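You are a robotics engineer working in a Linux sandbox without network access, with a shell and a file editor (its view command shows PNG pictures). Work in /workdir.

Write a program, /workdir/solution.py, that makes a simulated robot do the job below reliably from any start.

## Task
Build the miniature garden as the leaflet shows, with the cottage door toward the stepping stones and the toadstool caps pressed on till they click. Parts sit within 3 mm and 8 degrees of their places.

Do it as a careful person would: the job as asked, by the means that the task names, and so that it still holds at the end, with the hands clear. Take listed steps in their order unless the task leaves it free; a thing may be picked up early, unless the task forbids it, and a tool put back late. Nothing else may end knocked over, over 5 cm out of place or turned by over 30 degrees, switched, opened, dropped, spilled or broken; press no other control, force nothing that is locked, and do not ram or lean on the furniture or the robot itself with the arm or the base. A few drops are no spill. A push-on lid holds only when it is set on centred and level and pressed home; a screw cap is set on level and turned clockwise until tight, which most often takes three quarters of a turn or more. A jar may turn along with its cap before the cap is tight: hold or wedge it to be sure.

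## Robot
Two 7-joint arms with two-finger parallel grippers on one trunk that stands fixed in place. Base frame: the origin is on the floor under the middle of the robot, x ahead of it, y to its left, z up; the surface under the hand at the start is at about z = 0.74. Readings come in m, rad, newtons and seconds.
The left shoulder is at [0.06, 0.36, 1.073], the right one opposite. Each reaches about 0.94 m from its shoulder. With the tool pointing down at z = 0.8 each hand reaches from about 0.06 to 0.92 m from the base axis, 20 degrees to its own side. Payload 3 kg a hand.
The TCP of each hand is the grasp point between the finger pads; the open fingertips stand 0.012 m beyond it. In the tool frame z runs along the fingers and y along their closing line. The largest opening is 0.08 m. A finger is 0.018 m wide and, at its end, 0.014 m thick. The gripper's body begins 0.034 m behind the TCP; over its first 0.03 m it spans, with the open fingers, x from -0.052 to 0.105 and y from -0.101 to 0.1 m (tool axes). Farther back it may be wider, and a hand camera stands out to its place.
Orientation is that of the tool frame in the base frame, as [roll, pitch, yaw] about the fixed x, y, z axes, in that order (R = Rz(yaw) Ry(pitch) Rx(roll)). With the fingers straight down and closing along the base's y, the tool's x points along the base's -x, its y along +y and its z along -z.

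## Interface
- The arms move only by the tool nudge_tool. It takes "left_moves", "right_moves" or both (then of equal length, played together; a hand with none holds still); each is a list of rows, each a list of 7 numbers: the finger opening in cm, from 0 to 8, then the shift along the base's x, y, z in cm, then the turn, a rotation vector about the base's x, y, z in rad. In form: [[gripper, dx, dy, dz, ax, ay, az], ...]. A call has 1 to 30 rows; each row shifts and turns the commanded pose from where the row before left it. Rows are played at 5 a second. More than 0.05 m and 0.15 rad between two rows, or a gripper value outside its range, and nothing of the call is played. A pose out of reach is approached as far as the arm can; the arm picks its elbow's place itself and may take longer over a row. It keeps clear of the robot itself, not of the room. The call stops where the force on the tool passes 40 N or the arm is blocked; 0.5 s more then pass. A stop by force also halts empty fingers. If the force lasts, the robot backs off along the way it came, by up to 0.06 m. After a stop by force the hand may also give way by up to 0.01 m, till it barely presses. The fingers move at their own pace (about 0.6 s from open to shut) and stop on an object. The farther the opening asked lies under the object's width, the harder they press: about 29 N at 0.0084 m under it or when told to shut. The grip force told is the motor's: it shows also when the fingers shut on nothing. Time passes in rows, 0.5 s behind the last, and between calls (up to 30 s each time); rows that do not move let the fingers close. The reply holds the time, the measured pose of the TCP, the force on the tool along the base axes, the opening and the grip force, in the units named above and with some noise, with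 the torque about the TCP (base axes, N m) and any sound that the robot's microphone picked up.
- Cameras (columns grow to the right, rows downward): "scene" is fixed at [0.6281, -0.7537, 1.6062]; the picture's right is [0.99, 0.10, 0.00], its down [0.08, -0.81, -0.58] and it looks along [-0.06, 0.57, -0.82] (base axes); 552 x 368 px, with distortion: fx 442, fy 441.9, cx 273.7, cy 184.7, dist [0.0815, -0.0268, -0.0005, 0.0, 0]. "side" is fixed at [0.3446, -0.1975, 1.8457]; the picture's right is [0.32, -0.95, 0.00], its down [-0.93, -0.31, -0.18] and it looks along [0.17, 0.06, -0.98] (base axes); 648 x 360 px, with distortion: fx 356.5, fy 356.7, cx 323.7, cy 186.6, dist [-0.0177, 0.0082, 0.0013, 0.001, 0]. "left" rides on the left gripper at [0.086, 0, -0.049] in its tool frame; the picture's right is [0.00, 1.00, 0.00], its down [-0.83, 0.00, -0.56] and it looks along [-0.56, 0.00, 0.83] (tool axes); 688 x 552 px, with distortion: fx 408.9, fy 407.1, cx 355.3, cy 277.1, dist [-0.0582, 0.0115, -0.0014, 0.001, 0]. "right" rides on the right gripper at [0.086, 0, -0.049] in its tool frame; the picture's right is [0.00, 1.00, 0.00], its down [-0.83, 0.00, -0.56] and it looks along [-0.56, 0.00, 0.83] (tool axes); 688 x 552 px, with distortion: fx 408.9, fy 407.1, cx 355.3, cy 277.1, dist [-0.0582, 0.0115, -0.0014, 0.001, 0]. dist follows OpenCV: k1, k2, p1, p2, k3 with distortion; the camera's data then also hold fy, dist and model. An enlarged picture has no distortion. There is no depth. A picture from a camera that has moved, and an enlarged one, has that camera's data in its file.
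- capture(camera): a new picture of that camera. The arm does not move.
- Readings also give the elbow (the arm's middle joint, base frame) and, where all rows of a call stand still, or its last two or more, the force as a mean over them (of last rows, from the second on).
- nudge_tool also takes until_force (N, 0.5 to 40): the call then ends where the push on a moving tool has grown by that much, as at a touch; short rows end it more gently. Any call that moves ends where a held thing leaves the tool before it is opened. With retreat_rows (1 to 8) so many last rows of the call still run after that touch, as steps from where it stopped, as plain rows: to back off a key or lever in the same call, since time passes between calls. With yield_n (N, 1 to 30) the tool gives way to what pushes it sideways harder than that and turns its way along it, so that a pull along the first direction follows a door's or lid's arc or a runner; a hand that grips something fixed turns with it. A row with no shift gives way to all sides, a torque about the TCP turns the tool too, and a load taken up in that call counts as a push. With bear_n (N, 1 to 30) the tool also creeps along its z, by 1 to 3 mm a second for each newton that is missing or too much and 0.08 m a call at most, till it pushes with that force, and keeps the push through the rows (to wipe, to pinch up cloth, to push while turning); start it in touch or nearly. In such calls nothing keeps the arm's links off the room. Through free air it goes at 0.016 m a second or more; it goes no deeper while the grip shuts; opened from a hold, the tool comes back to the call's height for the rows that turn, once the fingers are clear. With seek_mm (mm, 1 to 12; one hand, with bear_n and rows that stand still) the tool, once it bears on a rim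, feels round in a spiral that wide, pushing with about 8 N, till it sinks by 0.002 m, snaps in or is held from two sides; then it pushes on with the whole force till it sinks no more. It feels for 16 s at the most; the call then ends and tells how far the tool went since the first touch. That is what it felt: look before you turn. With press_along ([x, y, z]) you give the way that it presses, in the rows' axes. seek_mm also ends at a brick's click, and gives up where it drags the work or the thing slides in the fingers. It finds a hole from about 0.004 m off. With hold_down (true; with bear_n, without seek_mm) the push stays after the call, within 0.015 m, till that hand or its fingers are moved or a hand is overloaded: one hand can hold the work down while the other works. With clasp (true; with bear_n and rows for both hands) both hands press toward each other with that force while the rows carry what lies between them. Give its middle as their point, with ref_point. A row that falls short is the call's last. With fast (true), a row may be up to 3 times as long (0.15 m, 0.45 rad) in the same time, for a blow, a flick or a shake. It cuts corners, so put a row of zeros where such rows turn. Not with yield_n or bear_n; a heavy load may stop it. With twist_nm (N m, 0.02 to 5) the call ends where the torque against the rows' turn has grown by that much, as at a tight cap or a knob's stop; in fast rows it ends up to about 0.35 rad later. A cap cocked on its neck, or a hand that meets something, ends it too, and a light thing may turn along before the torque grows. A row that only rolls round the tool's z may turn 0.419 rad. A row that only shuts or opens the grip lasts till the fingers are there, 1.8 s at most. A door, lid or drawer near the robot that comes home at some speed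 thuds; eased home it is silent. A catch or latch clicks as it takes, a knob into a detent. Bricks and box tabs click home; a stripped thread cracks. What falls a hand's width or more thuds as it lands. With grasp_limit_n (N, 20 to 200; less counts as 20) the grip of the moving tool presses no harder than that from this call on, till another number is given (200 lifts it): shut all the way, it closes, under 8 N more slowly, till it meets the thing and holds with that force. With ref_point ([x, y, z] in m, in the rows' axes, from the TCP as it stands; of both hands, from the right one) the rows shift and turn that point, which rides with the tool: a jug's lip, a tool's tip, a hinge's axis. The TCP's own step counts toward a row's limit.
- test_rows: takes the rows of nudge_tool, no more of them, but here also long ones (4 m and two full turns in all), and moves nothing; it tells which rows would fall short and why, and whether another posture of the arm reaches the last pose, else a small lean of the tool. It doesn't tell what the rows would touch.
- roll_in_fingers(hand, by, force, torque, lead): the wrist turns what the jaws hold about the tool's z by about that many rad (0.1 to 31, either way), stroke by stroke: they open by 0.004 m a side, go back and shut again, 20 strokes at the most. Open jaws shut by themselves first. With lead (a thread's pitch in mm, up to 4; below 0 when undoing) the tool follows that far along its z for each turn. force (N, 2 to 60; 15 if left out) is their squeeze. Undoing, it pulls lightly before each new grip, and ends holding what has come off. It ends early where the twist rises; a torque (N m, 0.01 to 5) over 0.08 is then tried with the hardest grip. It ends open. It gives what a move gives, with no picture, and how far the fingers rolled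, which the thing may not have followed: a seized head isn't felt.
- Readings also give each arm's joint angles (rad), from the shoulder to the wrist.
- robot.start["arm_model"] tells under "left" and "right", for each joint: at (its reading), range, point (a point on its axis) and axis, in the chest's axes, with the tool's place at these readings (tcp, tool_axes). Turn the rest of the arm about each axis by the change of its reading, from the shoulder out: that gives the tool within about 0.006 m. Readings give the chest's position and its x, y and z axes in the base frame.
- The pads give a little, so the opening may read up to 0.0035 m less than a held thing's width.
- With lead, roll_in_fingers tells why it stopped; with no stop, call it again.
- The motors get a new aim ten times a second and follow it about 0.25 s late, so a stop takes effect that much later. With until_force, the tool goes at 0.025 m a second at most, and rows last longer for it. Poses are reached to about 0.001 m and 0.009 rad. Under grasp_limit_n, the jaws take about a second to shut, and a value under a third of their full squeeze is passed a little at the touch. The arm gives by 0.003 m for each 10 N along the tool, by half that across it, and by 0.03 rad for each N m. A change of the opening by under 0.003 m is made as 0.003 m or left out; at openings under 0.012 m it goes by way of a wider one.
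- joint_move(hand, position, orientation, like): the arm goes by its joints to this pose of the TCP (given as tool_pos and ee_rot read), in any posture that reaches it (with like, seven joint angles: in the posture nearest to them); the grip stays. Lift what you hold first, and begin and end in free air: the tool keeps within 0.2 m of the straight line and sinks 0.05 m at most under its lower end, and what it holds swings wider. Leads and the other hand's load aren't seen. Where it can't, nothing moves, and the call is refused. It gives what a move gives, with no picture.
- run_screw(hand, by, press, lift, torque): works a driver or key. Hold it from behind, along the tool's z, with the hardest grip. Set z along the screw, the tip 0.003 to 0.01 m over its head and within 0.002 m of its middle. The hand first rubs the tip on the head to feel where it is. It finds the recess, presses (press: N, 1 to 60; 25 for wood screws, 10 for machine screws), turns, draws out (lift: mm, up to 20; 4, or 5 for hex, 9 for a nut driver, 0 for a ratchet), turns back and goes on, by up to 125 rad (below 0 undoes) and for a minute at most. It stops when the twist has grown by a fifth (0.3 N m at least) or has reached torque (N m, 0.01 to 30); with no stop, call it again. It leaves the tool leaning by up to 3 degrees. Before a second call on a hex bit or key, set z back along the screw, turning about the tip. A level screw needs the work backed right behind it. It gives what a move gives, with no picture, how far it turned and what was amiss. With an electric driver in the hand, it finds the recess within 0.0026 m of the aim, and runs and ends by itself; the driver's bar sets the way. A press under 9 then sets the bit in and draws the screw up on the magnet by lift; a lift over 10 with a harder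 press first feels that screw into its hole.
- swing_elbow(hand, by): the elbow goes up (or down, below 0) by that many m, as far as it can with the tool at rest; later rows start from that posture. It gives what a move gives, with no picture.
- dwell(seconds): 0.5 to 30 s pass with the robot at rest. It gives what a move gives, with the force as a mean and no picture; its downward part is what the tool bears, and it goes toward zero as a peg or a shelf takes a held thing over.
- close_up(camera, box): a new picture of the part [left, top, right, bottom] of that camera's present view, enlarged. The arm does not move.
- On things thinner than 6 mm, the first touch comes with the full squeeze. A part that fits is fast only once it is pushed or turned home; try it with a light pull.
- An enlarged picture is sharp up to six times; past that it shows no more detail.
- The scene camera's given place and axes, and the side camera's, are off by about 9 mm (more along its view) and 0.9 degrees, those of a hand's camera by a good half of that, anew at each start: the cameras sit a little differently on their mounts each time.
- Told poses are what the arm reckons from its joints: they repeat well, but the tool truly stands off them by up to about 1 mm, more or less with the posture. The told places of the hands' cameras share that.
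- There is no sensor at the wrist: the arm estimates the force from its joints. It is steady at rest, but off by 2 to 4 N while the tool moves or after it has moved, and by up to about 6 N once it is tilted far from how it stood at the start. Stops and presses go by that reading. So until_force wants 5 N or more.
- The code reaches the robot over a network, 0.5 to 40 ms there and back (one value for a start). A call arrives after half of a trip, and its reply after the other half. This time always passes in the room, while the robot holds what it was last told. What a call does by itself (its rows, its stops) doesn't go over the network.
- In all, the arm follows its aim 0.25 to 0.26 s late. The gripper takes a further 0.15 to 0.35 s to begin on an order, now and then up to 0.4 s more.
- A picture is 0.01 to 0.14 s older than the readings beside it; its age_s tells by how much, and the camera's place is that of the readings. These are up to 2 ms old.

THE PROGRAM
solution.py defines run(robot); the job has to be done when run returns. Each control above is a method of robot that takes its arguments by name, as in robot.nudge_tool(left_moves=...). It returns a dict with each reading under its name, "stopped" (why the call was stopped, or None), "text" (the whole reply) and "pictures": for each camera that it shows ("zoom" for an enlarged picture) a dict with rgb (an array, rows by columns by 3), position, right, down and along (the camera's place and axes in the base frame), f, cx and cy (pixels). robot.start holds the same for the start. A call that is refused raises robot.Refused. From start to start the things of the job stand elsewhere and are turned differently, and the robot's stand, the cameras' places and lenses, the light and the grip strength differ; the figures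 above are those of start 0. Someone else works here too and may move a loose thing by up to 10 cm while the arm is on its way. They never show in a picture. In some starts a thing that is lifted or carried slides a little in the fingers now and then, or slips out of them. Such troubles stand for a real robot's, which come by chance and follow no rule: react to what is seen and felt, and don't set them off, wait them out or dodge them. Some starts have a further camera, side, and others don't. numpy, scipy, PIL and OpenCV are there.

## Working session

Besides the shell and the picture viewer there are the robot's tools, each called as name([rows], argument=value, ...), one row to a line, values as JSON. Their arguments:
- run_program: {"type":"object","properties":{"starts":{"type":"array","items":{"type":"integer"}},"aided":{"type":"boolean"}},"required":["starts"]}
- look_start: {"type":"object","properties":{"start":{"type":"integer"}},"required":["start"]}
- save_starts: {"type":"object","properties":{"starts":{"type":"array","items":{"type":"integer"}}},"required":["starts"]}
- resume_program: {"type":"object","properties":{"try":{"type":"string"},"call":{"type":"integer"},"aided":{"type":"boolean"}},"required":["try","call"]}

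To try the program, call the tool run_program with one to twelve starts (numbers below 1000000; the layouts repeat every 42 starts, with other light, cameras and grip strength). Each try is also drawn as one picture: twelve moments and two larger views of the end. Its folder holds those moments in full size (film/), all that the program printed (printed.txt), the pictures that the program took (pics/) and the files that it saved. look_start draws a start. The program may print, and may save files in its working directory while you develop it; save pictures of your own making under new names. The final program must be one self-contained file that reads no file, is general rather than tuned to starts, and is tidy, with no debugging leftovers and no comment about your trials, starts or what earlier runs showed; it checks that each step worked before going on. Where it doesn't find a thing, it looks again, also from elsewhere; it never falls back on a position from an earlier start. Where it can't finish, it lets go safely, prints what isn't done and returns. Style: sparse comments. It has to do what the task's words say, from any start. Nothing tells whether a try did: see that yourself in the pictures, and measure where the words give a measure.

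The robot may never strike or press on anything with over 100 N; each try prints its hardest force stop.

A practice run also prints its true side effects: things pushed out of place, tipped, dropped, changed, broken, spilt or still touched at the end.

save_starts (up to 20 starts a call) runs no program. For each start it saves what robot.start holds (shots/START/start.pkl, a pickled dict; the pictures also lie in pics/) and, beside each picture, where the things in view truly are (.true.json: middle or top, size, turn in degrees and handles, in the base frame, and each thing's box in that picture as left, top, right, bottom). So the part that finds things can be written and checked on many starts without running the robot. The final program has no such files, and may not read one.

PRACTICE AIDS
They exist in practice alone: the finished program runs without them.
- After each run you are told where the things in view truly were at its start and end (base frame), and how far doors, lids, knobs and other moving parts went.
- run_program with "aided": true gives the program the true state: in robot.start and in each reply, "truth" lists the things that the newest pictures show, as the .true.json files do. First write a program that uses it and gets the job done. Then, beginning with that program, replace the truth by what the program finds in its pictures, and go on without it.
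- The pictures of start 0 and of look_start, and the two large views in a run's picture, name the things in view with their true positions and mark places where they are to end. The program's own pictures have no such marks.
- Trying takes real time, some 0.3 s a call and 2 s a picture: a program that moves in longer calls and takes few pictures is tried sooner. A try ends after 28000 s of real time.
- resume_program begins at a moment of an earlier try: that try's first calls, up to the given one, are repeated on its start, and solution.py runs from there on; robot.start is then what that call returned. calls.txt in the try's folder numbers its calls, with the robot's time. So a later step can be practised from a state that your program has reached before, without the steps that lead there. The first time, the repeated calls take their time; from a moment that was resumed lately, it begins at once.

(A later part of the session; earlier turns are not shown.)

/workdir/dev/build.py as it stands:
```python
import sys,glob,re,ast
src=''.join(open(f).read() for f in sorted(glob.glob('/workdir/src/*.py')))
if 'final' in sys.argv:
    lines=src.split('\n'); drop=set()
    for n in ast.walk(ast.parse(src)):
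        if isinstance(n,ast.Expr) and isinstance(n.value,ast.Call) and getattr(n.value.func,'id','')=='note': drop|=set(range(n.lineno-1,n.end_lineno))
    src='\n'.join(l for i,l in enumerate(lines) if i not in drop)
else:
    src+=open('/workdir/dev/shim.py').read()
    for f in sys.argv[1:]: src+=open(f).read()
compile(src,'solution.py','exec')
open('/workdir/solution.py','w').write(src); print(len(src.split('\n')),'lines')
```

run_program(starts=[20,21,22,23,24,25,26,27,28,29,30])

```text
start 20: the program ran to its end; ended at 780 s after 369 calls; force stops 0; side effects: none; picture: runs/023_start20/film.png
truly, at the start (base frame, m): garden base middle [0.544, -0.121, 0.752], turned -20.0 degrees; cottage middle [0.848, 0.124, 0.766], turned -81.0 degrees; footbridge middle [0.844, 0.047, 0.758], turned -177.0 degrees; picket fence middle [0.821, -0.21, 0.758], turned -61.0 degrees; picket fence middle [0.812, -0.431, 0.758], turned 4.0 degrees; fir trunk middle [0.811, -0.02, 0.774], turned -86.0 degrees; toadstool stem middle [0.572, -0.273, 0.757], turned -88.0 degrees; toadstool stem middle [0.613, -0.296, 0.757], turned -122.0 degrees; lamp post middle [0.786, 0.177, 0.773], turned -93.0 degrees; cottage roof middle [0.592, 0.32, 0.755], turned -139.0 degrees; chimney middle [0.872, 0.263, 0.759], turned 58.0 degrees; lower fir tier middle [0.751, 0.004, 0.752], turned -113.0 degrees; fir top middle [0.654, 0.053, 0.761], turned -25.0 degrees; toadstool cap middle [0.517, -0.307, 0.749], turned -42.0 degrees; toadstool cap middle [0.718, -0.364, 0.749], turned 5.0 degrees; spout middle [0.66, 0.395, 0.754], turned -90.0 degrees
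truly, at the end (base frame, m): garden base middle [0.544, -0.121, 0.752], turned -20.0 degrees; cottage middle [0.54, -0.076, 0.776], turned -20.0 degrees; footbridge middle [0.564, -0.171, 0.768], turned -20.0 degrees; picket fence middle [0.439, -0.154, 0.768], turned -20.0 degrees; picket fence middle [0.653, -0.089, 0.768], turned 160.0 degrees; fir trunk middle [0.471, -0.047, 0.784], turned -20.0 degrees; toadstool stem middle [0.452, -0.104, 0.767], turned 3.0 degrees; toadstool stem middle [0.607, -0.119, 0.767], turned 34.0 degrees; lamp post middle [0.636, -0.175, 0.783], turned -110.0 degrees; cottage roof middle [0.54, -0.077, 0.81], turned 160.0 degrees; chimney middle [0.54, -0.077, 0.829], turned 71.0 degrees; lower fir tier middle [0.471, -0.047, 0.792], turned -120.0 degrees; fir top middle [0.472, -0.047, 0.825], turned -169.0 degrees; toadstool cap middle [0.607, -0.119, 0.788], turned -50.0 degrees; toadstool cap middle [0.452, -0.104, 0.788], turned 41.0 degrees; largest slate middle [0.64, 0.585, 0.745], turned -90.0 degrees
The garden is built.

start 21: the program ran to its end; ended at 671 s after 338 calls; force stops 0; side effects: none; picture: runs/023_start21/film.png
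truly, at the start (base frame, m): garden base middle [0.566, -0.092, 0.752], turned 172.0 degrees; cottage middle [0.765, -0.259, 0.766], turned -39.0 degrees; footbridge middle [0.56, -0.387, 0.758], turned -64.0 degrees; picket fence middle [0.647, -0.343, 0.758], turned -48.0 degrees; picket fence middle [0.761, -0.354, 0.758], turned -61.0 degrees; fir trunk middle [0.639, 0.053, 0.774], turned -89.0 degrees; toadstool stem middle [0.49, -0.363, 0.757], turned 132.0 degrees; toadstool stem middle [0.384, -0.17, 0.757], turned -150.0 degrees; lamp post middle [0.634, 0.126, 0.773], turned -102.0 degrees; cottage roof middle [0.454, 0.094, 0.755], turned -54.0 degrees; chimney middle [0.614, 0.178, 0.759], turned 15.0 degrees; lower fir tier middle [0.68, 0.213, 0.752], turned 110.0 degrees; fir top middle [0.553, 0.055, 0.761], turned 97.0 degrees; toadstool cap middle [0.675, -0.243, 0.749], turned 140.0 degrees; toadstool cap middle [0.801, -0.464, 0.749], turned 119.0 degrees; plant cup middle [0.635, 0.352, 0.773], turned -90.0 degrees
truly, at the end (base frame, m): garden base middle [0.566, -0.092, 0.752], turned 172.0 degrees; cottage middle [0.58, -0.135, 0.776], turned 172.0 degrees; footbridge middle [0.537, -0.048, 0.768], turned 172.0 degrees; picket fence middle [0.466, -0.145, 0.768], turned -8.0 degrees; picket fence middle [0.662, -0.039, 0.768], turned -8.0 degrees; fir trunk middle [0.653, -0.15, 0.784], turned -102.0 degrees; toadstool stem middle [0.658, -0.09, 0.767], turned -175.0 degrees; toadstool stem middle [0.505, -0.106, 0.767], turned -158.0 degrees; lamp post middle [0.465, -0.059, 0.783], turned 172.0 degrees; cottage roof middle [0.58, -0.135, 0.81], turned 173.0 degrees; chimney middle [0.58, -0.136, 0.829], turned -97.0 degrees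; lower fir tier middle [0.653, -0.15, 0.792], turned 61.0 degrees; fir top middle [0.653, -0.15, 0.825], turned 72.0 degrees; toadstool cap middle [0.505, -0.106, 0.788], turned 177.0 degrees; toadstool cap middle [0.658, -0.09, 0.788], turned -178.0 degrees; middle slate middle [0.623, 0.55, 0.745], turned -90.0 degrees
The garden is built.

start 22: the program ran to its end; ended at 656 s after 308 calls; force stops 0; side effects: none; picture: runs/023_start22/film.png
truly, at the start (base frame, m): garden base middle [0.425, 0.153, 0.752], turned -29.0 degrees; cottage middle [0.646, 0.5, 0.766], turned 83.0 degrees; footbridge middle [0.429, -0.081, 0.758], turned -22.0 degrees; picket fence middle [0.765, -0.081, 0.758], turned -42.0 degrees; picket fence middle [0.722, -0.015, 0.758], turned 131.0 degrees; fir trunk middle [0.63, 0.334, 0.774], turned -65.0 degrees; toadstool stem middle [0.592, -0.291, 0.757], turned 39.0 degrees; toadstool stem middle [0.733, 0.078, 0.757], turned -170.0 degrees; lamp post middle [0.71, 0.402, 0.773], turned -92.0 degrees; cottage roof middle [0.415, 0.478, 0.755], turned -97.0 degrees; chimney middle [0.694, 0.253, 0.759], turned 48.0 degrees; lower fir tier middle [0.466, 0.378, 0.752], turned 138.0 degrees; fir top middle [0.746, 0.333, 0.761], turned 98.0 degrees; toadstool cap middle [0.62, -0.057, 0.749], turned -87.0 degrees; toadstool cap middle [0.638, 0.031, 0.749], turned -179.0 degrees
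truly, at the end (base frame, m): garden base middle [0.425, 0.153, 0.752], turned -29.0 degrees; cottage middle [0.427, 0.198, 0.776], turned -29.0 degrees; footbridge middle [0.437, 0.101, 0.768], turned -29.0 degrees; picket fence middle [0.509, -0.08, 0.758], turned 152.0 degrees; picket fence middle [0.349, 0.023, 0.745], turned -52.0 degrees; fir trunk middle [0.364, 0.237, 0.784], turned -79.0 degrees; toadstool stem middle [0.592, -0.291, 0.757], turned 39.0 degrees; toadstool stem middle [0.733, 0.078, 0.757], turned -170.0 degrees; lamp post middle [0.507, 0.085, 0.783], turned -119.0 degrees; cottage roof middle [0.427, 0.198, 0.81], turned 151.0 degrees; chimney middle [0.427, 0.198, 0.829], turned 61.0 degrees; lower fir tier middle [0.364, 0.237, 0.792], turned 111.0 degrees; fir top middle [0.364, 0.237, 0.825], turned 81.0 degrees; toadstool cap middle [0.62, -0.057, 0.749], turned -87.0 degrees; toadstool cap middle [0.638, 0.031, 0.749], turned -179.0 degrees; plant cup middle [0.635, 0.602, 0.773], turned -90.0 degrees
Trying again: the right arm was stopped: fell short.
Trying again: the right arm was stopped: fell short.
Trying again: the right arm was stopped: fell short.
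Trying again: the right arm was stopped: stopped in row 21 (right hand): the held thing left the tool; the commanded pose is now the measured one.
Trying again: the right arm was stopped: fell short.
Trying again: the right arm was stopped: fell short.
Trying again: the right arm was stopped: fell short.
Trying again: the right arm was stopped: fell short.
Trying again: the right arm was stopped: fell short.
Trying again: the right arm was stopped: fell short.
Trying again: the right arm was stopped: fell short.
Trying again: the right arm was stopped: fell short.
Trying again: the right arm was stopped: fell short.
Trying again: the right arm was stopped: fell short.
Trying again: the right arm was stopped: fell short.
Trying again: the right arm was stopped: fell short.
Stopped: too many attempts have failed.
Not done: picket fence, picket fence, toadstool stem, toadstool stem, toadstool cap, toadstool cap

start 23: the program ran to its end; ended at 820 s after 356 calls; force stops 0; side effects: none; picture: runs/023_start23/film.png
truly, at the start (base frame, m): garden base middle [0.607, -0.014, 0.752], turned -84.0 degrees; cottage middle [0.75, 0.077, 0.766], turned -106.0 degrees; footbridge middle [0.703, -0.358, 0.758], turned 127.0 degrees; picket fence middle [0.544, -0.237, 0.758], turned -18.0 degrees; picket fence middle [0.46, -0.001, 0.758], turned 16.0 degrees; fir trunk middle [0.741, 0.179, 0.774], turned -68.0 degrees; toadstool stem middle [0.917, -0.266, 0.757], turned -9.0 degrees; toadstool stem middle [0.499, -0.339, 0.757], turned -48.0 degrees; lamp post middle [0.721, 0.301, 0.773], turned -99.0 degrees; cottage roof middle [0.564, 0.306, 0.755], turned -108.0 degrees; chimney middle [0.604, 0.217, 0.759], turned -2.0 degrees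; lower fir tier middle [0.575, 0.433, 0.752], turned -161.0 degrees; fir top middle [0.684, 0.17, 0.761], turned 95.0 degrees; toadstool cap middle [0.445, -0.327, 0.749], turned -55.0 degrees; toadstool cap middle [0.751, -0.085, 0.749], turned -50.0 degrees; plant cup middle [0.635, 0.502, 0.773], turned -90.0 degrees
truly, at the end (base frame, m): garden base middle [0.607, -0.014, 0.752], turned -84.0 degrees; cottage middle [0.645, 0.009, 0.776], turned -84.0 degrees; footbridge middle [0.571, -0.054, 0.768], turned -84.0 degrees; picket fence middle [0.533, 0.067, 0.768], turned 96.0 degrees; picket fence middle [0.682, -0.099, 0.768], turned 95.0 degrees; fir trunk middle [0.643, 0.084, 0.784], turned -83.0 degrees; toadstool stem middle [0.971, -0.326, 0.757], turned 12.0 degrees; toadstool stem middle [0.583, 0.075, 0.767], turned 103.0 degrees; lamp post middle [0.597, -0.12, 0.783], turned -174.0 degrees; cottage roof middle [0.645, 0.009, 0.81], turned 96.0 degrees; chimney middle [0.645, 0.009, 0.829], turned -84.0 degrees; lower fir tier middle [0.643, 0.083, 0.792], turned 91.0 degrees; fir top middle [0.643, 0.083, 0.825], turned 106.0 degrees; toadstool cap middle [0.445, -0.327, 0.749], turned -55.0 degrees; toadstool cap middle [0.751, -0.085, 0.749], turned -50.0 degrees; plant cup middle [0.635, 0.502, 0.773], turned -90.0 degrees
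Trying again: the left arm was stopped: stopped in row 16 (left hand): the held thing left the tool; the commanded pose is now the measured one.
Trying again: the right arm was stopped: stopped in row 15 (right hand): the held thing left the tool; the commanded pose is now the measured one.
Trying again: the toadstool stem cannot be grasped.
Trying again: the toadstool stem cannot be grasped.
Trying again: the toadstool stem cannot be grasped.
Trying again: the toadstool stem cannot be grasped.
Trying again: the toadstool stem cannot be grasped.
Trying again: the toadstool stem cannot be grasped.
Trying again: the toadstool stem cannot be grasped.
Trying again: the toadstool stem cannot be grasped.
Trying again: the toadstool stem cannot be grasped.
Trying again: the toadstool stem cannot be grasped.
Trying again: the toadstool stem cannot be grasped.
Trying again: the toadstool stem cannot be grasped.
Trying again: the toadstool stem cannot be grasped.
Trying again: the toadstool stem cannot be grasped.
Trying again: the toadstool stem cannot be grasped.
Stopped: too many attempts have failed.
Not done: toadstool stem, toadstool cap, toadstool cap

start 24: the program ran to its end; ended at 670 s after 342 calls; force stops 0; side effects: none; picture: runs/023_start24/film.png
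truly, at the start (base frame, m): garden base middle [0.568, -0.014, 0.752], turned -174.0 degrees; cottage middle [0.704, 0.183, 0.766], turned -87.0 degrees; footbridge middle [0.693, -0.196, 0.758], turned 25.0 degrees; picket fence middle [0.644, -0.303, 0.758], turned -112.0 degrees; picket fence middle [0.573, -0.353, 0.758], turned 34.0 degrees; fir trunk middle [0.683, 0.111, 0.774], turned -78.0 degrees; toadstool stem middle [0.758, -0.1, 0.757], turned 82.0 degrees; toadstool stem middle [0.62, -0.243, 0.757], turned 46.0 degrees; lamp post middle [0.72, 0.124, 0.773], turned -64.0 degrees; cottage roof middle [0.439, 0.191, 0.755], turned 24.0 degrees; chimney middle [0.768, 0.156, 0.759], turned 159.0 degrees; lower fir tier middle [0.602, 0.314, 0.752], turned -2.0 degrees; fir top middle [0.697, 0.3, 0.761], turned 76.0 degrees; toadstool cap middle [0.68, -0.457, 0.749], turned -99.0 degrees; toadstool cap middle [0.497, -0.189, 0.749], turned 7.0 degrees; spout middle [0.56, 0.445, 0.754], turned -90.0 degrees
truly, at the end (base frame, m): garden base middle [0.568, -0.014, 0.752], turned -174.0 degrees; cottage middle [0.593, -0.051, 0.776], turned -174.0 degrees; footbridge middle [0.529, 0.022, 0.768], turned 6.0 degrees; picket fence middle [0.649, 0.06, 0.768], turned 6.0 degrees; picket fence middle [0.484, -0.089, 0.768], turned 6.0 degrees; fir trunk middle [0.667, -0.05, 0.784], turned -98.0 degrees; toadstool stem middle [0.513, -0.042, 0.767], turned 17.0 degrees; toadstool stem middle [0.658, 0.01, 0.767], turned 97.0 degrees; lamp post middle [0.463, -0.005, 0.783], turned -174.0 degrees; cottage roof middle [0.593, -0.051, 0.81], turned 6.0 degrees; chimney middle [0.593, -0.052, 0.829], turned -174.0 degrees; lower fir tier middle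 [0.666, -0.05, 0.792], turned -23.0 degrees; fir top middle [0.666, -0.05, 0.825], turned 26.0 degrees; toadstool cap middle [0.658, 0.01, 0.788], turned -23.0 degrees; toadstool cap middle [0.513, -0.042, 0.788], turned -6.0 degrees; plant cup middle [0.635, 0.452, 0.773], turned -90.0 degrees
The garden is built.

start 25: the program ran to its end; ended at 809 s after 399 calls; force stops 0; side effects: none; picture: runs/023_start25/film.png
truly, at the start (base frame, m): garden base middle [0.704, -0.166, 0.752], turned -88.0 degrees; cottage middle [0.607, 0.127, 0.766], turned 90.0 degrees; footbridge middle [0.502, -0.312, 0.758], turned 114.0 degrees; picket fence middle [0.517, -0.174, 0.758], turned 24.0 degrees; picket fence middle [0.604, -0.376, 0.758], turned 15.0 degrees; fir trunk middle [0.846, -0.085, 0.774], turned -77.0 degrees; toadstool stem middle [0.793, -0.332, 0.757], turned 141.0 degrees; toadstool stem middle [0.932, -0.402, 0.757], turned 13.0 degrees; lamp post middle [0.805, 0.126, 0.773], turned -111.0 degrees; cottage roof middle [0.529, -0.08, 0.755], turned 48.0 degrees; chimney middle [0.82, 0.179, 0.759], turned -119.0 degrees; lower fir tier middle [0.704, 0.18, 0.752], turned 119.0 degrees; fir top middle [0.812, 0.055, 0.761], turned -108.0 degrees; toadstool cap middle [0.834, -0.278, 0.749], turned 70.0 degrees; toadstool cap middle [0.671, -0.38, 0.749], turned 161.0 degrees; plant cup middle [0.735, 0.352, 0.773], turned -90.0 degrees
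truly, at the end (base frame, m): garden base middle [0.704, -0.166, 0.752], turned -88.0 degrees; cottage middle [0.743, -0.144, 0.776], turned -88.0 degrees; footbridge middle [0.665, -0.203, 0.768], turned 92.0 degrees; picket fence middle [0.636, -0.08, 0.768], turned 92.0 degrees; picket fence middle [0.773, -0.257, 0.768], turned 92.0 degrees; fir trunk middle [0.746, -0.071, 0.784], turned -70.0 degrees; toadstool stem middle [0.686, -0.075, 0.767], turned 114.0 degrees; toadstool stem middle [0.728, -0.223, 0.767], turned -99.0 degrees; lamp post middle [0.688, -0.271, 0.783], turned -88.0 degrees; cottage roof middle [0.744, -0.144, 0.81], turned 92.0 degrees; chimney middle [0.744, -0.144, 0.829], turned -179.0 degrees; lower fir tier middle [0.746, -0.072, 0.792], turned 92.0 degrees; fir top middle [0.746, -0.071, 0.825], turned -78.0 degrees; toadstool cap middle [0.686, -0.075, 0.788], turned 28.0 degrees; toadstool cap middle [0.728, -0.223, 0.788], turned 172.0 degrees; waterfall basin middle [0.705, 0.74, 0.768], turned -90.0 degrees
The garden is built.

start 26: the program ran to its end; ended at 723 s after 356 calls; force stops 0; side effects: none; picture: runs/023_start26/film.png
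truly, at the start (base frame, m): garden base middle [0.421, -0.084, 0.752], turned -162.0 degrees; cottage middle [0.669, 0.079, 0.766], turned -11.0 degrees; footbridge middle [0.687, -0.124, 0.758], turned -71.0 degrees; picket fence middle [0.768, -0.055, 0.758], turned 27.0 degrees; picket fence middle [0.655, -0.328, 0.758], turned 36.0 degrees; fir trunk middle [0.52, 0.103, 0.774], turned -128.0 degrees; toadstool stem middle [0.81, -0.316, 0.757], turned 178.0 degrees; toadstool stem middle [0.572, -0.291, 0.757], turned -153.0 degrees; lamp post middle [0.647, 0.183, 0.773], turned -123.0 degrees; cottage roof middle [0.429, 0.249, 0.755], turned -174.0 degrees; chimney middle [0.736, 0.265, 0.759], turned -146.0 degrees; lower fir tier middle [0.523, 0.301, 0.752], turned 101.0 degrees; fir top middle [0.648, -0.026, 0.761], turned -91.0 degrees; toadstool cap middle [0.475, -0.273, 0.749], turned 65.0 degrees; toadstool cap middle [0.663, -0.227, 0.749], turned -55.0 degrees; plant cup middle [0.635, 0.452, 0.773], turned -90.0 degrees
truly, at the end (base frame, m): garden base middle [0.421, -0.084, 0.752], turned -162.0 degrees; cottage middle [0.452, -0.116, 0.776], turned -162.0 degrees; footbridge middle [0.374, -0.057, 0.768], turned 18.0 degrees; picket fence middle [0.354, -0.176, 0.768], turned -162.0 degrees; picket fence middle [0.484, 0.005, 0.768], turned 18.0 degrees; fir trunk middle [0.524, -0.097, 0.784], turned -146.0 degrees; toadstool stem middle [0.372, -0.123, 0.767], turned 31.0 degrees; toadstool stem middle [0.503, -0.042, 0.767], turned -83.0 degrees; lamp post middle [0.315, -0.098, 0.783], turned -162.0 degrees; cottage roof middle [0.452, -0.116, 0.81], turned -162.0 degrees; chimney middle [0.451, -0.115, 0.829], turned -162.0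 degrees; lower fir tier middle [0.524, -0.097, 0.792], turned 78.0 degrees; fir top middle [0.523, -0.097, 0.825], turned -121.0 degrees; toadstool cap middle [0.372, -0.123, 0.788], turned 78.0 degrees; toadstool cap middle [0.503, -0.042, 0.788], turned 12.0 degrees; plant cup middle [0.635, 0.452, 0.773], turned -90.0 degrees
The garden is built.

start 27: the program ran to its end; ended at 678 s after 347 calls; force stops 0; side effects: none; picture: runs/023_start27/film.png
truly, at the start (base frame, m): garden base middle [0.571, -0.168, 0.752], turned -112.0 degrees; cottage middle [0.602, 0.079, 0.766], turned 74.0 degrees; footbridge middle [0.601, -0.496, 0.758], turned -35.0 degrees; picket fence middle [0.702, -0.376, 0.758], turned 132.0 degrees; picket fence middle [0.642, -0.643, 0.758], turned 124.0 degrees; fir trunk middle [0.733, -0.046, 0.774], turned -76.0 degrees; toadstool stem middle [0.748, -0.465, 0.757], turned -16.0 degrees; toadstool stem middle [0.761, -0.19, 0.757], turned -84.0 degrees; lamp post middle [0.683, 0.057, 0.773], turned -72.0 degrees; cottage roof middle [0.581, 0.216, 0.755], turned 171.0 degrees; chimney middle [0.717, 0.189, 0.759], turned -41.0 degrees; lower fir tier middle [0.424, 0.093, 0.752], turned 179.0 degrees; fir top middle [0.772, -0.135, 0.761], turned -120.0 degrees; toadstool cap middle [0.685, -0.517, 0.749], turned -56.0 degrees; toadstool cap middle [0.57, -0.382, 0.749], turned -114.0 degrees; plant cup middle [0.635, 0.302, 0.773], turned -90.0 degrees
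truly, at the end (base frame, m): garden base middle [0.571, -0.168, 0.752], turned -112.0 degrees; cottage middle [0.616, -0.164, 0.776], turned -112.0 degrees; footbridge middle [0.521, -0.185, 0.768], turned 68.0 degrees; picket fence middle [0.544, -0.062, 0.768], turned 68.0 degrees; picket fence middle [0.597, -0.278, 0.768], turned -112.0 degrees; fir trunk middle [0.648, -0.098, 0.784], turned -89.0 degrees; toadstool stem middle [0.592, -0.077, 0.767], turned 124.0 degrees; toadstool stem middle [0.569, -0.231, 0.767], turned -76.0 degrees; lamp post middle [0.513, -0.257, 0.783], turned -112.0 degrees; cottage roof middle [0.616, -0.164, 0.81], turned -113.0 degrees; chimney middle [0.616, -0.165, 0.829], turned -113.0 degrees; lower fir tier middle [0.648, -0.098, 0.792], turned 158.0 degrees; fir top middle [0.648, -0.097, 0.825], turned -112.0 degrees; toadstool cap middle [0.592, -0.077, 0.788], turned -101.0 degrees; toadstool cap middle [0.569, -0.231, 0.788], turned -116.0 degrees; middle slate middle [0.623, 0.5, 0.745], turned -90.0 degrees
The garden is built.

start 28: the program ran to its end; ended at 969 s after 430 calls; force stops 0; side effects: none; picture: runs/023_start28/film.png
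truly, at the start (base frame, m): garden base middle [0.605, -0.08, 0.752], turned -90.0 degrees; cottage middle [0.654, 0.201, 0.766], turned 156.0 degrees; footbridge middle [0.479, -0.338, 0.758], turned 159.0 degrees; picket fence middle [0.753, -0.295, 0.758], turned -167.0 degrees; picket fence middle [0.394, -0.294, 0.758], turned 130.0 degrees; fir trunk middle [0.678, 0.095, 0.774], turned -114.0 degrees; toadstool stem middle [0.483, -0.18, 0.757], turned 116.0 degrees; toadstool stem middle [0.726, -0.179, 0.757], turned -145.0 degrees; lamp post middle [0.805, 0.147, 0.773], turned -123.0 degrees; cottage roof middle [0.55, 0.205, 0.755], turned 155.0 degrees; chimney middle [0.731, 0.114, 0.759], turned -131.0 degrees; lower fir tier middle [0.899, 0.169, 0.752], turned 23.0 degrees; fir top middle [0.767, -0.044, 0.761], turned 54.0 degrees; toadstool cap middle [0.599, -0.492, 0.749], turned 145.0 degrees; toadstool cap middle [0.664, -0.324, 0.749], turned 32.0 degrees; plant cup middle [0.635, 0.402, 0.773], turned -90.0 degrees
truly, at the end (base frame, m): garden base middle [0.605, -0.08, 0.752], turned -90.0 degrees; cottage middle [0.646, -0.06, 0.776], turned -90.0 degrees; footbridge middle [0.566, -0.115, 0.768], turned -90.0 degrees; picket fence middle [0.671, -0.172, 0.768], turned -90.0 degrees; picket fence middle [0.539, 0.008, 0.768], turned -90.0 degrees; fir trunk middle [0.65, 0.014, 0.784], turned -119.0 degrees; toadstool stem middle [0.627, -0.139, 0.767], turned 31.0 degrees; toadstool stem middle [0.59, 0.012, 0.767], turned -135.0 degrees; lamp post middle [0.586, -0.184, 0.783], turned -180.0 degrees; cottage roof middle [0.646, -0.06, 0.81], turned 90.0 degrees; chimney middle [0.647, -0.06, 0.829], turned -90.0 degrees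; lower fir tier middle [0.649, 0.015, 0.792], turned -19.0 degrees; fir top middle [0.649, 0.015, 0.825], turned -179.0 degrees; toadstool cap middle [0.627, -0.139, 0.788], turned -175.0 degrees; toadstool cap middle [0.59, 0.012, 0.788], turned -13.0 degrees; middle slate middle [0.623, 0.6, 0.745], turned -90.0 degrees
Trying again: the lower fir tier is not where it was.
Trying again: the right arm was stopped: stopped in row 13 (right hand): the held thing left the tool; the commanded pose is now the measured one.
Trying again: the right arm was stopped: stopped in row 8 (right hand): the held thing left the tool; the commanded pose is now the measured one.
The garden is built.

start 29: the program ran to its end; ended at 865 s after 409 calls; force stops 0; side effects: none; picture: runs/023_start29/film.png
truly, at the start (base frame, m): garden base middle [0.656, -0.201, 0.752], turned -85.0 degrees; cottage middle [0.518, 0.004, 0.766], turned 143.0 degrees; footbridge middle [0.49, -0.292, 0.758], turned 155.0 degrees; picket fence middle [0.638, -0.387, 0.758], turned -162.0 degrees; picket fence middle [0.806, -0.386, 0.758], turned -147.0 degrees; fir trunk middle [0.667, -0.033, 0.774], turned -122.0 degrees; toadstool stem middle [0.721, -0.523, 0.757], turned 69.0 degrees; toadstool stem middle [0.661, -0.429, 0.757], turned -73.0 degrees; lamp post middle [0.802, 0.087, 0.773], turned -69.0 degrees; cottage roof middle [0.755, -0.009, 0.755], turned 54.0 degrees; chimney middle [0.802, 0.169, 0.759], turned -120.0 degrees; lower fir tier middle [0.485, 0.136, 0.752], turned 109.0 degrees; fir top middle [0.696, 0.065, 0.761], turned -98.0 degrees; toadstool cap middle [0.875, -0.446, 0.749], turned -115.0 degrees; toadstool cap middle [0.441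, -0.359, 0.749], turned -1.0 degrees; plant cup middle [0.685, 0.302, 0.773], turned -90.0 degrees
truly, at the end (base frame, m): garden base middle [0.656, -0.201, 0.752], turned -85.0 degrees; cottage middle [0.694, -0.177, 0.776], turned -85.0 degrees; footbridge middle [0.619, -0.239, 0.768], turned 95.0 degrees; picket fence middle [0.582, -0.12, 0.768], turned -85.0 degrees; picket fence middle [0.73, -0.286, 0.768], turned -85.0 degrees; fir trunk middle [0.692, -0.103, 0.784], turned -139.0 degrees; toadstool stem middle [0.683, -0.256, 0.767], turned -165.0 degrees; toadstool stem middle [0.633, -0.11, 0.767], turned -121.0 degrees; lamp post middle [0.645, -0.306, 0.783], turned 95.0 degrees; cottage roof middle [0.694, -0.177, 0.81], turned -85.0 degrees; chimney middle [0.694, -0.177, 0.829], turned -175.0 degrees; lower fir tier middle [0.692, -0.104, 0.792], turned 127.0 degrees; fir top middle [0.692, -0.103, 0.825], turned -35.0 degrees; toadstool cap middle [0.633, -0.11, 0.788], turned -105.0 degrees; toadstool cap middle [0.683, -0.256, 0.788], turned 47.0 degrees; largest slate middle [0.59, 0.485, 0.745], turned -90.0 degrees
Trying again: the right arm was stopped: stopped in row 5 (right hand): the held thing left the tool; the commanded pose is now the measured one.
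Trying again: the toadstool cap was not gripped well.
The garden is built.

start 30: the program ran to its end; ended at 704 s after 366 calls; force stops 0; side effects: none; picture: runs/023_start30/film.png
truly, at the start (base frame, m): garden base middle [0.664, -0.118, 0.752], turned -91.0 degrees; cottage middle [0.439, 0.255, 0.766], turned -32.0 degrees; footbridge middle [0.723, -0.345, 0.758], turned 105.0 degrees; picket fence middle [0.746, 0.123, 0.758], turned -29.0 degrees; picket fence middle [0.777, -0.482, 0.758], turned -31.0 degrees; fir trunk middle [0.691, 0.106, 0.774], turned -115.0 degrees; toadstool stem middle [0.551, -0.184, 0.757], turned -75.0 degrees; toadstool stem middle [0.715, -0.278, 0.757], turned 124.0 degrees; lamp post middle [0.803, 0.15, 0.773], turned -125.0 degrees; cottage roof middle [0.637, 0.305, 0.755], turned -125.0 degrees; chimney middle [0.599, 0.149, 0.759], turned -171.0 degrees; lower fir tier middle [0.593, 0.087, 0.752], turned 84.0 degrees; fir top middle [0.81, 0.054, 0.761], turned -121.0 degrees; toadstool cap middle [0.821, -0.313, 0.749], turned -90.0 degrees; toadstool cap middle [0.549, -0.346, 0.749], turned 120.0 degrees; spout middle [0.61, 0.395, 0.754], turned -90.0 degrees
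truly, at the end (base frame, m): garden base middle [0.664, -0.118, 0.752], turned -91.0 degrees; cottage middle [0.704, -0.099, 0.776], turned -91.0 degrees; footbridge middle [0.624, -0.152, 0.768], turned -91.0 degrees; picket fence middle [0.599, -0.029, 0.768], turned -91.0 degrees; picket fence middle [0.729, -0.21, 0.768], turned 89.0 degrees; fir trunk middle [0.71, -0.025, 0.784], turned -120.0 degrees; toadstool stem middle [0.65, -0.025, 0.767], turned -71.0 degrees; toadstool stem middle [0.685, -0.176, 0.767], turned 88.0 degrees; lamp post middle [0.643, -0.222, 0.783], turned -91.0 degrees; cottage roof middle [0.705, -0.099, 0.81], turned 89.0 degrees; chimney middle [0.704, -0.1, 0.829], turned 89.0 degrees; lower fir tier middle [0.71, -0.025, 0.792], turned 90.0 degrees; fir top middle [0.71, -0.024, 0.825], turned 59.0 degrees; toadstool cap middle [0.685, -0.176, 0.788], turned -61.0 degrees; toadstool cap middle [0.65, -0.025, 0.788], turned 74.0 degrees; smallest slate middle [0.595, 0.465, 0.745], turned -90.0 degrees
Trying again: the chimney has shifted in the hand.
Trying again: the chimney has shifted in the hand.
The garden is built.
```

```bash
cd /workdir/runs; ls 023_start22 023_start22/pics | head -20; wc -l 023_start22/calls.txt; sed -n '195,262p' 023_start22/calls.txt | cut -c1-260
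```

```text
023_start22:
calls.txt
film
film.png
pics
printed.txt
solution.py

023_start22/pics:
000_left.json
000_left.png
000_right.json
000_right.png
000_scene.json
000_scene.png
000_side.json
000_side.png
004_right.json
004_right.png
006_right.json
308 023_start22/calls.txt
195 408.4 s nudge_tool
196 409.1 s nudge_tool
197 414.5 s nudge_tool
198 414.6 s close_up
199 416.4 s nudge_tool
200 418.6 s nudge_tool
201 420.3 s nudge_tool
202 423.8 s nudge_tool
203 423.9 s close_up
204 429.5 s nudge_tool
205 431.0 s nudge_tool
206 435.3 s nudge_tool
207 435.3 s capture
208 438.4 s nudge_tool
209 438.4 s capture
210 442.9 s nudge_tool
211 442.9 s capture
212 447.2 s close_up
213 452.0 s nudge_tool
214 453.5 s nudge_tool
215 456.6 s nudge_tool
216 456.6 s capture
217 459.9 s nudge_tool
218 459.9 s capture
219 464.2 s nudge_tool
220 464.2 s capture
221 467.6 s close_up
222 472.0 s nudge_tool
223 473.6 s nudge_tool
224 480.0 s nudge_tool
225 484.5 s nudge_tool
226 484.6 s capture
227 487.7 s nudge_tool
228 487.7 s capture
229 492.6 s nudge_tool
230 492.6 s capture
231 495.8 s close_up
232 500.6 s nudge_tool
233 505.2 s nudge_tool
234 506.7 s nudge_tool
235 510.4 s nudge_tool
236 510.4 s capture
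237 513.5 s nudge_tool
238 513.6 s capture
239 517.9 s nudge_tool
240 517.9 s capture
241 530.4 s nudge_tool
242 534.4 s nudge_tool
243 534.4 s capture
244 534.5 s close_up
245 534.5 s close_up
246 534.6 s close_up
247 534.6 s close_up
248 537.7 s nudge_tool
249 537.7 s capture
250 537.8 s close_up
251 537.9 s close_up
252 538.0 s close_up
253 538.0 s close_up
254 543.9 s nudge_tool
255 544.0 s capture
256 544.0 s close_up
257 544.1 s close_up
258 544.1 s close_up
259 544.2 s close_up
260 557.9 s nudge_tool
261 563.9 s nudge_tool
262 564.0 s close_up
```

View /workdir/runs/023_start22/film.png

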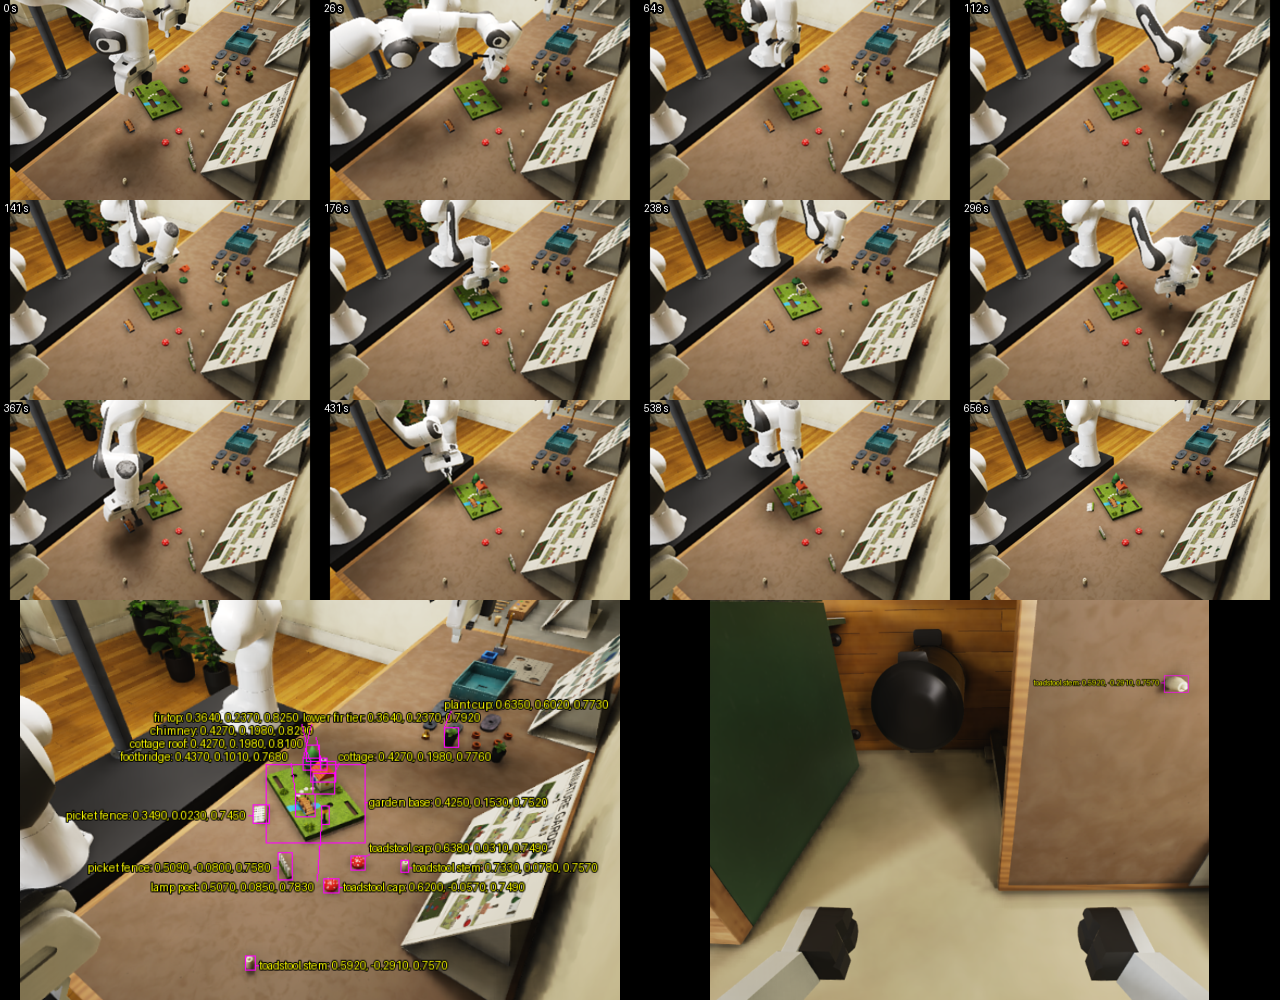

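View /workdir/runs/023_start23/film.png

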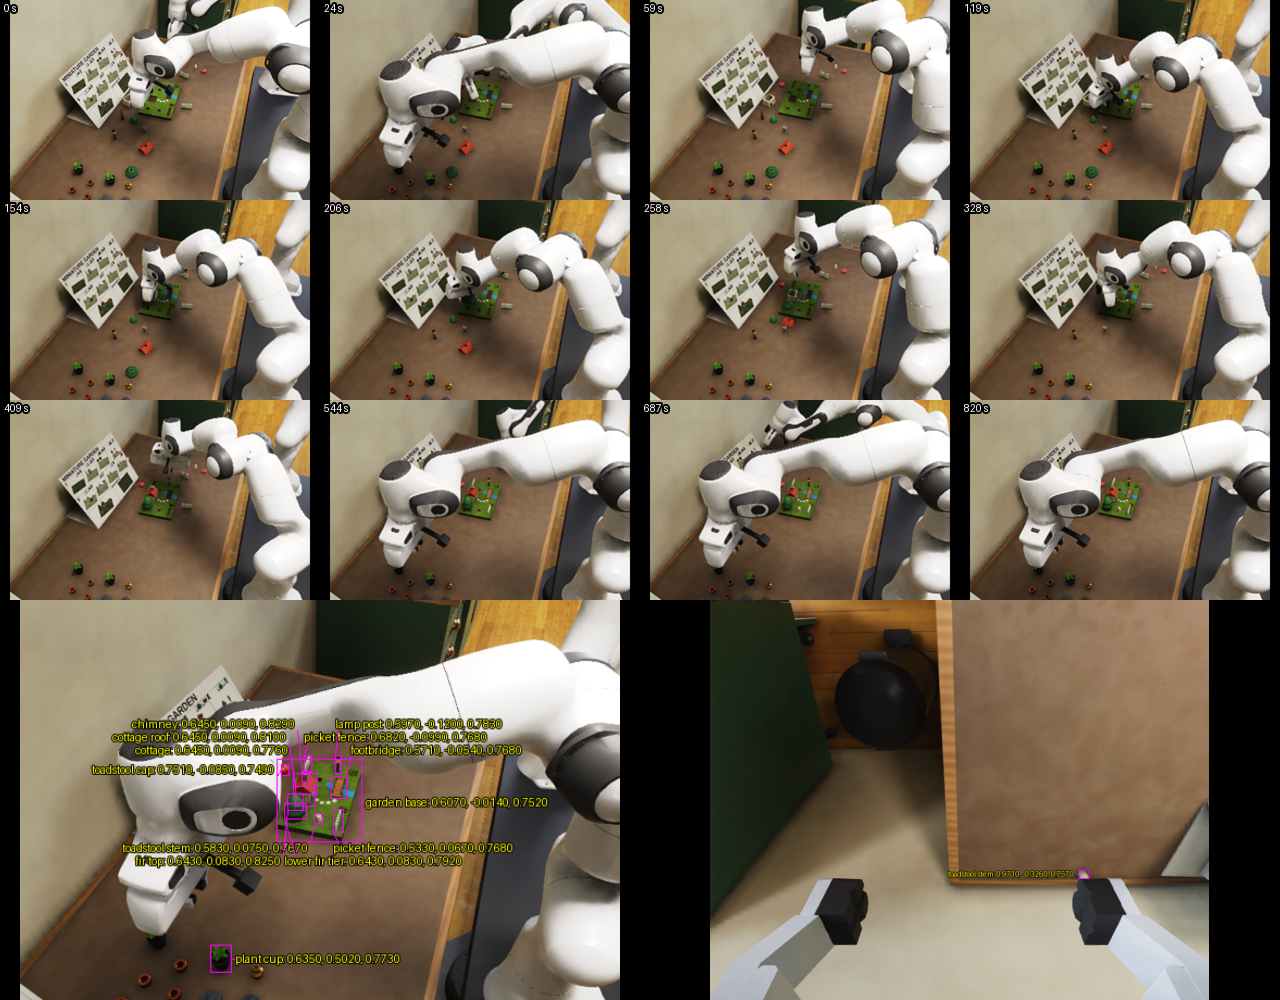

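```bash
cd /workdir; python3 dev/build.py
```

```text
2244 lines
```

run_program(starts=[22,23,64,65], aided=true)

```text
start 22: the program ran to its end; ended at 613 s after 291 calls; force stops 0; side effects: none; picture: runs/024_start22/film.png
truly, at the start (base frame, m): garden base middle [0.425, 0.153, 0.752], turned -29.0 degrees; cottage middle [0.646, 0.5, 0.766], turned 83.0 degrees; footbridge middle [0.429, -0.081, 0.758], turned -22.0 degrees; picket fence middle [0.765, -0.081, 0.758], turned -42.0 degrees; picket fence middle [0.722, -0.015, 0.758], turned 131.0 degrees; fir trunk middle [0.63, 0.334, 0.774], turned -65.0 degrees; toadstool stem middle [0.592, -0.291, 0.757], turned 39.0 degrees; toadstool stem middle [0.733, 0.078, 0.757], turned -170.0 degrees; lamp post middle [0.71, 0.402, 0.773], turned -92.0 degrees; cottage roof middle [0.415, 0.478, 0.755], turned -97.0 degrees; chimney middle [0.694, 0.253, 0.759], turned 48.0 degrees; lower fir tier middle [0.466, 0.378, 0.752], turned 138.0 degrees; fir top middle [0.746, 0.333, 0.761], turned 98.0 degrees; toadstool cap middle [0.62, -0.057, 0.749], turned -87.0 degrees; toadstool cap middle [0.638, 0.031, 0.749], turned -179.0 degrees
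truly, at the end (base frame, m): garden base middle [0.425, 0.153, 0.752], turned -29.0 degrees; cottage middle [0.427, 0.197, 0.776], turned -29.0 degrees; footbridge middle [0.437, 0.101, 0.768], turned -29.0 degrees; picket fence middle [0.511, -0.08, 0.758], turned 152.0 degrees; picket fence middle [0.626, -0.261, 0.745], turned -54.0 degrees; fir trunk middle [0.365, 0.237, 0.784], turned -84.0 degrees; toadstool stem middle [0.592, -0.291, 0.757], turned 39.0 degrees; toadstool stem middle [0.733, 0.078, 0.757], turned -170.0 degrees; lamp post middle [0.506, 0.085, 0.783], turned -119.0 degrees; cottage roof middle [0.427, 0.198, 0.81], turned 151.0 degrees; chimney middle [0.427, 0.198, 0.829], turned 61.0 degrees; lower fir tier middle [0.364, 0.237, 0.792], turned 111.0 degrees; fir top middle [0.364, 0.237, 0.825], turned 81.0 degrees; toadstool cap middle [0.62, -0.057, 0.749], turned -87.0 degrees; toadstool cap middle [0.638, 0.031, 0.749], turned -179.0 degrees; plant cup middle [0.635, 0.602, 0.773], turned -90.0 degrees
Trying again: the right arm was stopped: fell short.
Trying again: the right arm was stopped: fell short.
Trying again: the right arm was stopped: fell short.
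Trying again: the right arm was stopped: stopped in row 11 (right hand): the held thing left the tool; the commanded pose is now the measured one.
Trying again: the right arm was stopped: fell short.
Trying again: the right arm was stopped: fell short.
Trying again: the right arm was stopped: fell short.
Trying again: the right arm was stopped: fell short.
Trying again: the right arm was stopped: fell short.
Trying again: the right arm was stopped: fell short.
Trying again: the right arm was stopped: fell short.
Trying again: the right arm was stopped: fell short.
Trying again: the right arm was stopped: fell short.
Trying again: the right arm was stopped: fell short.
Trying again: the right arm was stopped: fell short.
Trying again: the right arm was stopped: fell short.
Stopped: too many attempts have failed.
Not done: picket fence, picket fence, toadstool stem, toadstool stem, toadstool cap, toadstool cap
VERDICT ['picket fence [292.  10.   1.]', 'picket fence [248.  10.   1.]', 'toadstool stem [410.  10.   0.]'] 6 [1.11 0.   0.  ]
real time 1080 cpu 132

start 23: the program ran to its end; ended at 698 s after 367 calls; force stops 0; side effects: none; picture: runs/024_start23/film.png
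truly, at the start (base frame, m): garden base middle [0.607, -0.014, 0.752], turned -84.0 degrees; cottage middle [0.75, 0.077, 0.766], turned -106.0 degrees; footbridge middle [0.703, -0.358, 0.758], turned 127.0 degrees; picket fence middle [0.544, -0.237, 0.758], turned -18.0 degrees; picket fence middle [0.46, -0.001, 0.758], turned 16.0 degrees; fir trunk middle [0.741, 0.179, 0.774], turned -68.0 degrees; toadstool stem middle [0.917, -0.266, 0.757], turned -9.0 degrees; toadstool stem middle [0.499, -0.339, 0.757], turned -48.0 degrees; lamp post middle [0.721, 0.301, 0.773], turned -99.0 degrees; cottage roof middle [0.564, 0.306, 0.755], turned -108.0 degrees; chimney middle [0.604, 0.217, 0.759], turned -2.0 degrees; lower fir tier middle [0.575, 0.433, 0.752], turned -161.0 degrees; fir top middle [0.684, 0.17, 0.761], turned 95.0 degrees; toadstool cap middle [0.445, -0.327, 0.749], turned -55.0 degrees; toadstool cap middle [0.751, -0.085, 0.749], turned -50.0 degrees; plant cup middle [0.635, 0.502, 0.773], turned -90.0 degrees
truly, at the end (base frame, m): garden base middle [0.607, -0.014, 0.752], turned -84.0 degrees; cottage middle [0.645, 0.009, 0.776], turned -84.0 degrees; footbridge middle [0.572, -0.053, 0.768], turned -84.0 degrees; picket fence middle [0.533, 0.066, 0.768], turned 96.0 degrees; picket fence middle [0.682, -0.099, 0.768], turned 96.0 degrees; fir trunk middle [0.643, 0.084, 0.784], turned -76.0 degrees; toadstool stem middle [0.635, -0.07, 0.767], turned 143.0 degrees; toadstool stem middle [0.583, 0.075, 0.767], turned 173.0 degrees; lamp post middle [0.598, -0.12, 0.783], turned -174.0 degrees; cottage roof middle [0.645, 0.009, 0.81], turned 96.0 degrees; chimney middle [0.645, 0.009, 0.829], turned -84.0 degrees; lower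 fir tier middle [0.643, 0.084, 0.792], turned 87.0 degrees; fir top middle [0.643, 0.084, 0.825], turned -14.0 degrees; toadstool cap middle [0.635, -0.07, 0.788], turned -55.0 degrees; toadstool cap middle [0.583, 0.075, 0.788], turned -109.0 degrees; plant cup middle [0.635, 0.502, 0.773], turned -90.0 degrees
The garden is built.
VERDICT ok 0 [1.12 0.   0.  ]
real time 1225 cpu 133

start 64: the program ran to its end; ended at 851 s after 435 calls; force stops 0; side effects: none; picture: runs/024_start64/film.png
truly, at the start (base frame, m): garden base middle [0.425, 0.153, 0.752], turned -29.0 degrees; cottage middle [0.646, 0.5, 0.766], turned 83.0 degrees; footbridge middle [0.429, -0.081, 0.758], turned -22.0 degrees; picket fence middle [0.765, -0.081, 0.758], turned -42.0 degrees; picket fence middle [0.722, -0.015, 0.758], turned 131.0 degrees; fir trunk middle [0.63, 0.334, 0.774], turned -65.0 degrees; toadstool stem middle [0.592, -0.291, 0.757], turned 39.0 degrees; toadstool stem middle [0.733, 0.078, 0.757], turned -170.0 degrees; lamp post middle [0.71, 0.402, 0.773], turned -92.0 degrees; cottage roof middle [0.415, 0.478, 0.755], turned -97.0 degrees; chimney middle [0.694, 0.253, 0.759], turned 48.0 degrees; lower fir tier middle [0.466, 0.378, 0.752], turned 138.0 degrees; fir top middle [0.746, 0.333, 0.761], turned 98.0 degrees; toadstool cap middle [0.62, -0.057, 0.749], turned -87.0 degrees; toadstool cap middle [0.638, 0.031, 0.749], turned -179.0 degrees; spout middle [0.56, 0.595, 0.754], turned -90.0 degrees
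truly, at the end (base frame, m): garden base middle [0.425, 0.153, 0.752], turned -29.0 degrees; cottage middle [0.427, 0.197, 0.776], turned -29.0 degrees; footbridge middle [0.436, 0.101, 0.768], turned -29.0 degrees; picket fence middle [0.537, 0.166, 0.768], turned 151.0 degrees; picket fence middle [0.316, 0.137, 0.768], turned 151.0 degrees; fir trunk middle [0.364, 0.237, 0.784], turned -84.0 degrees; toadstool stem middle [0.337, 0.184, 0.767], turned 175.0 degrees; lamp post middle [0.507, 0.085, 0.783], turned -119.0 degrees; cottage roof middle [0.427, 0.198, 0.81], turned -30.0 degrees; chimney middle [0.427, 0.198, 0.829], turned 61.0 degrees; lower fir tier middle [0.364, 0.238, 0.792], turned -177.0 degrees; fir top middle [0.364, 0.237, 0.825], turned 72.0 degrees; toadstool cap middle [0.337, 0.184, 0.788], turned -96.0 degrees; toadstool cap middle [0.486, 0.144, 0.788], turned -118.0 degrees; plant cup middle [0.635, 0.602, 0.773], turned -90.0 degrees; spout middle [0.56, 0.595, 0.754], turned -90.0 degrees
Trying again: the lower fir tier is not where it was.
Trying again: the right arm was stopped: fell short.
Trying again: the right arm was stopped: fell short.
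Trying again: the right arm was stopped: fell short.
Trying again: the right arm was stopped: fell short.
Trying again: the right arm was stopped: fell short.
The garden is built.
VERDICT ok 0 [1.11 0.   1.  ]
real time 1485 cpu 171

start 65: the program ran to its end; ended at 748 s after 383 calls; force stops 0; side effects: none; picture: runs/024_start65/film.png
truly, at the start (base frame, m): garden base middle [0.607, -0.014, 0.752], turned -84.0 degrees; cottage middle [0.75, 0.077, 0.766], turned -106.0 degrees; footbridge middle [0.703, -0.358, 0.758], turned 127.0 degrees; picket fence middle [0.544, -0.237, 0.758], turned -18.0 degrees; picket fence middle [0.46, -0.001, 0.758], turned 16.0 degrees; fir trunk middle [0.741, 0.179, 0.774], turned -68.0 degrees; toadstool stem middle [0.917, -0.266, 0.757], turned -9.0 degrees; toadstool stem middle [0.499, -0.339, 0.757], turned -48.0 degrees; lamp post middle [0.721, 0.301, 0.773], turned -99.0 degrees; cottage roof middle [0.564, 0.306, 0.755], turned -108.0 degrees; chimney middle [0.604, 0.217, 0.759], turned -2.0 degrees; lower fir tier middle [0.575, 0.433, 0.752], turned -161.0 degrees; fir top middle [0.684, 0.17, 0.761], turned 95.0 degrees; toadstool cap middle [0.445, -0.327, 0.749], turned -55.0 degrees; toadstool cap middle [0.751, -0.085, 0.749], turned -50.0 degrees; spout middle [0.56, 0.495, 0.754], turned -90.0 degrees
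truly, at the end (base frame, m): garden base middle [0.607, -0.014, 0.752], turned -84.0 degrees; cottage middle [0.646, 0.009, 0.776], turned -84.0 degrees; footbridge middle [0.571, -0.054, 0.768], turned -84.0 degrees; picket fence middle [0.533, 0.067, 0.768], turned 96.0 degrees; picket fence middle [0.682, -0.099, 0.768], turned 96.0 degrees; fir trunk middle [0.643, 0.083, 0.784], turned -82.0 degrees; toadstool stem middle [0.635, -0.07, 0.767], turned 133.0 degrees; toadstool stem middle [0.583, 0.076, 0.767], turned 108.0 degrees; lamp post middle [0.598, -0.12, 0.783], turned -174.0 degrees; cottage roof middle [0.646, 0.009, 0.81], turned 96.0 degrees; chimney middle [0.647, 0.009, 0.829], turned -83.0 degrees; lower fir tier middle [0.643, 0.084, 0.792], turned 96.0 degrees; fir top middle [0.642, 0.083, 0.825], turned 66.0 degrees; toadstool cap middle [0.635, -0.07, 0.788], turned -55.0 degrees; toadstool cap middle [0.583, 0.076, 0.788], turned -104.0 degrees; plant cup middle [0.635, 0.502, 0.773], turned -90.0 degrees
Trying again: the fir top is not where it was.
The garden is built.
VERDICT ok 0 [2.55 0.   1.  ]
real time 1290 cpu 153
```

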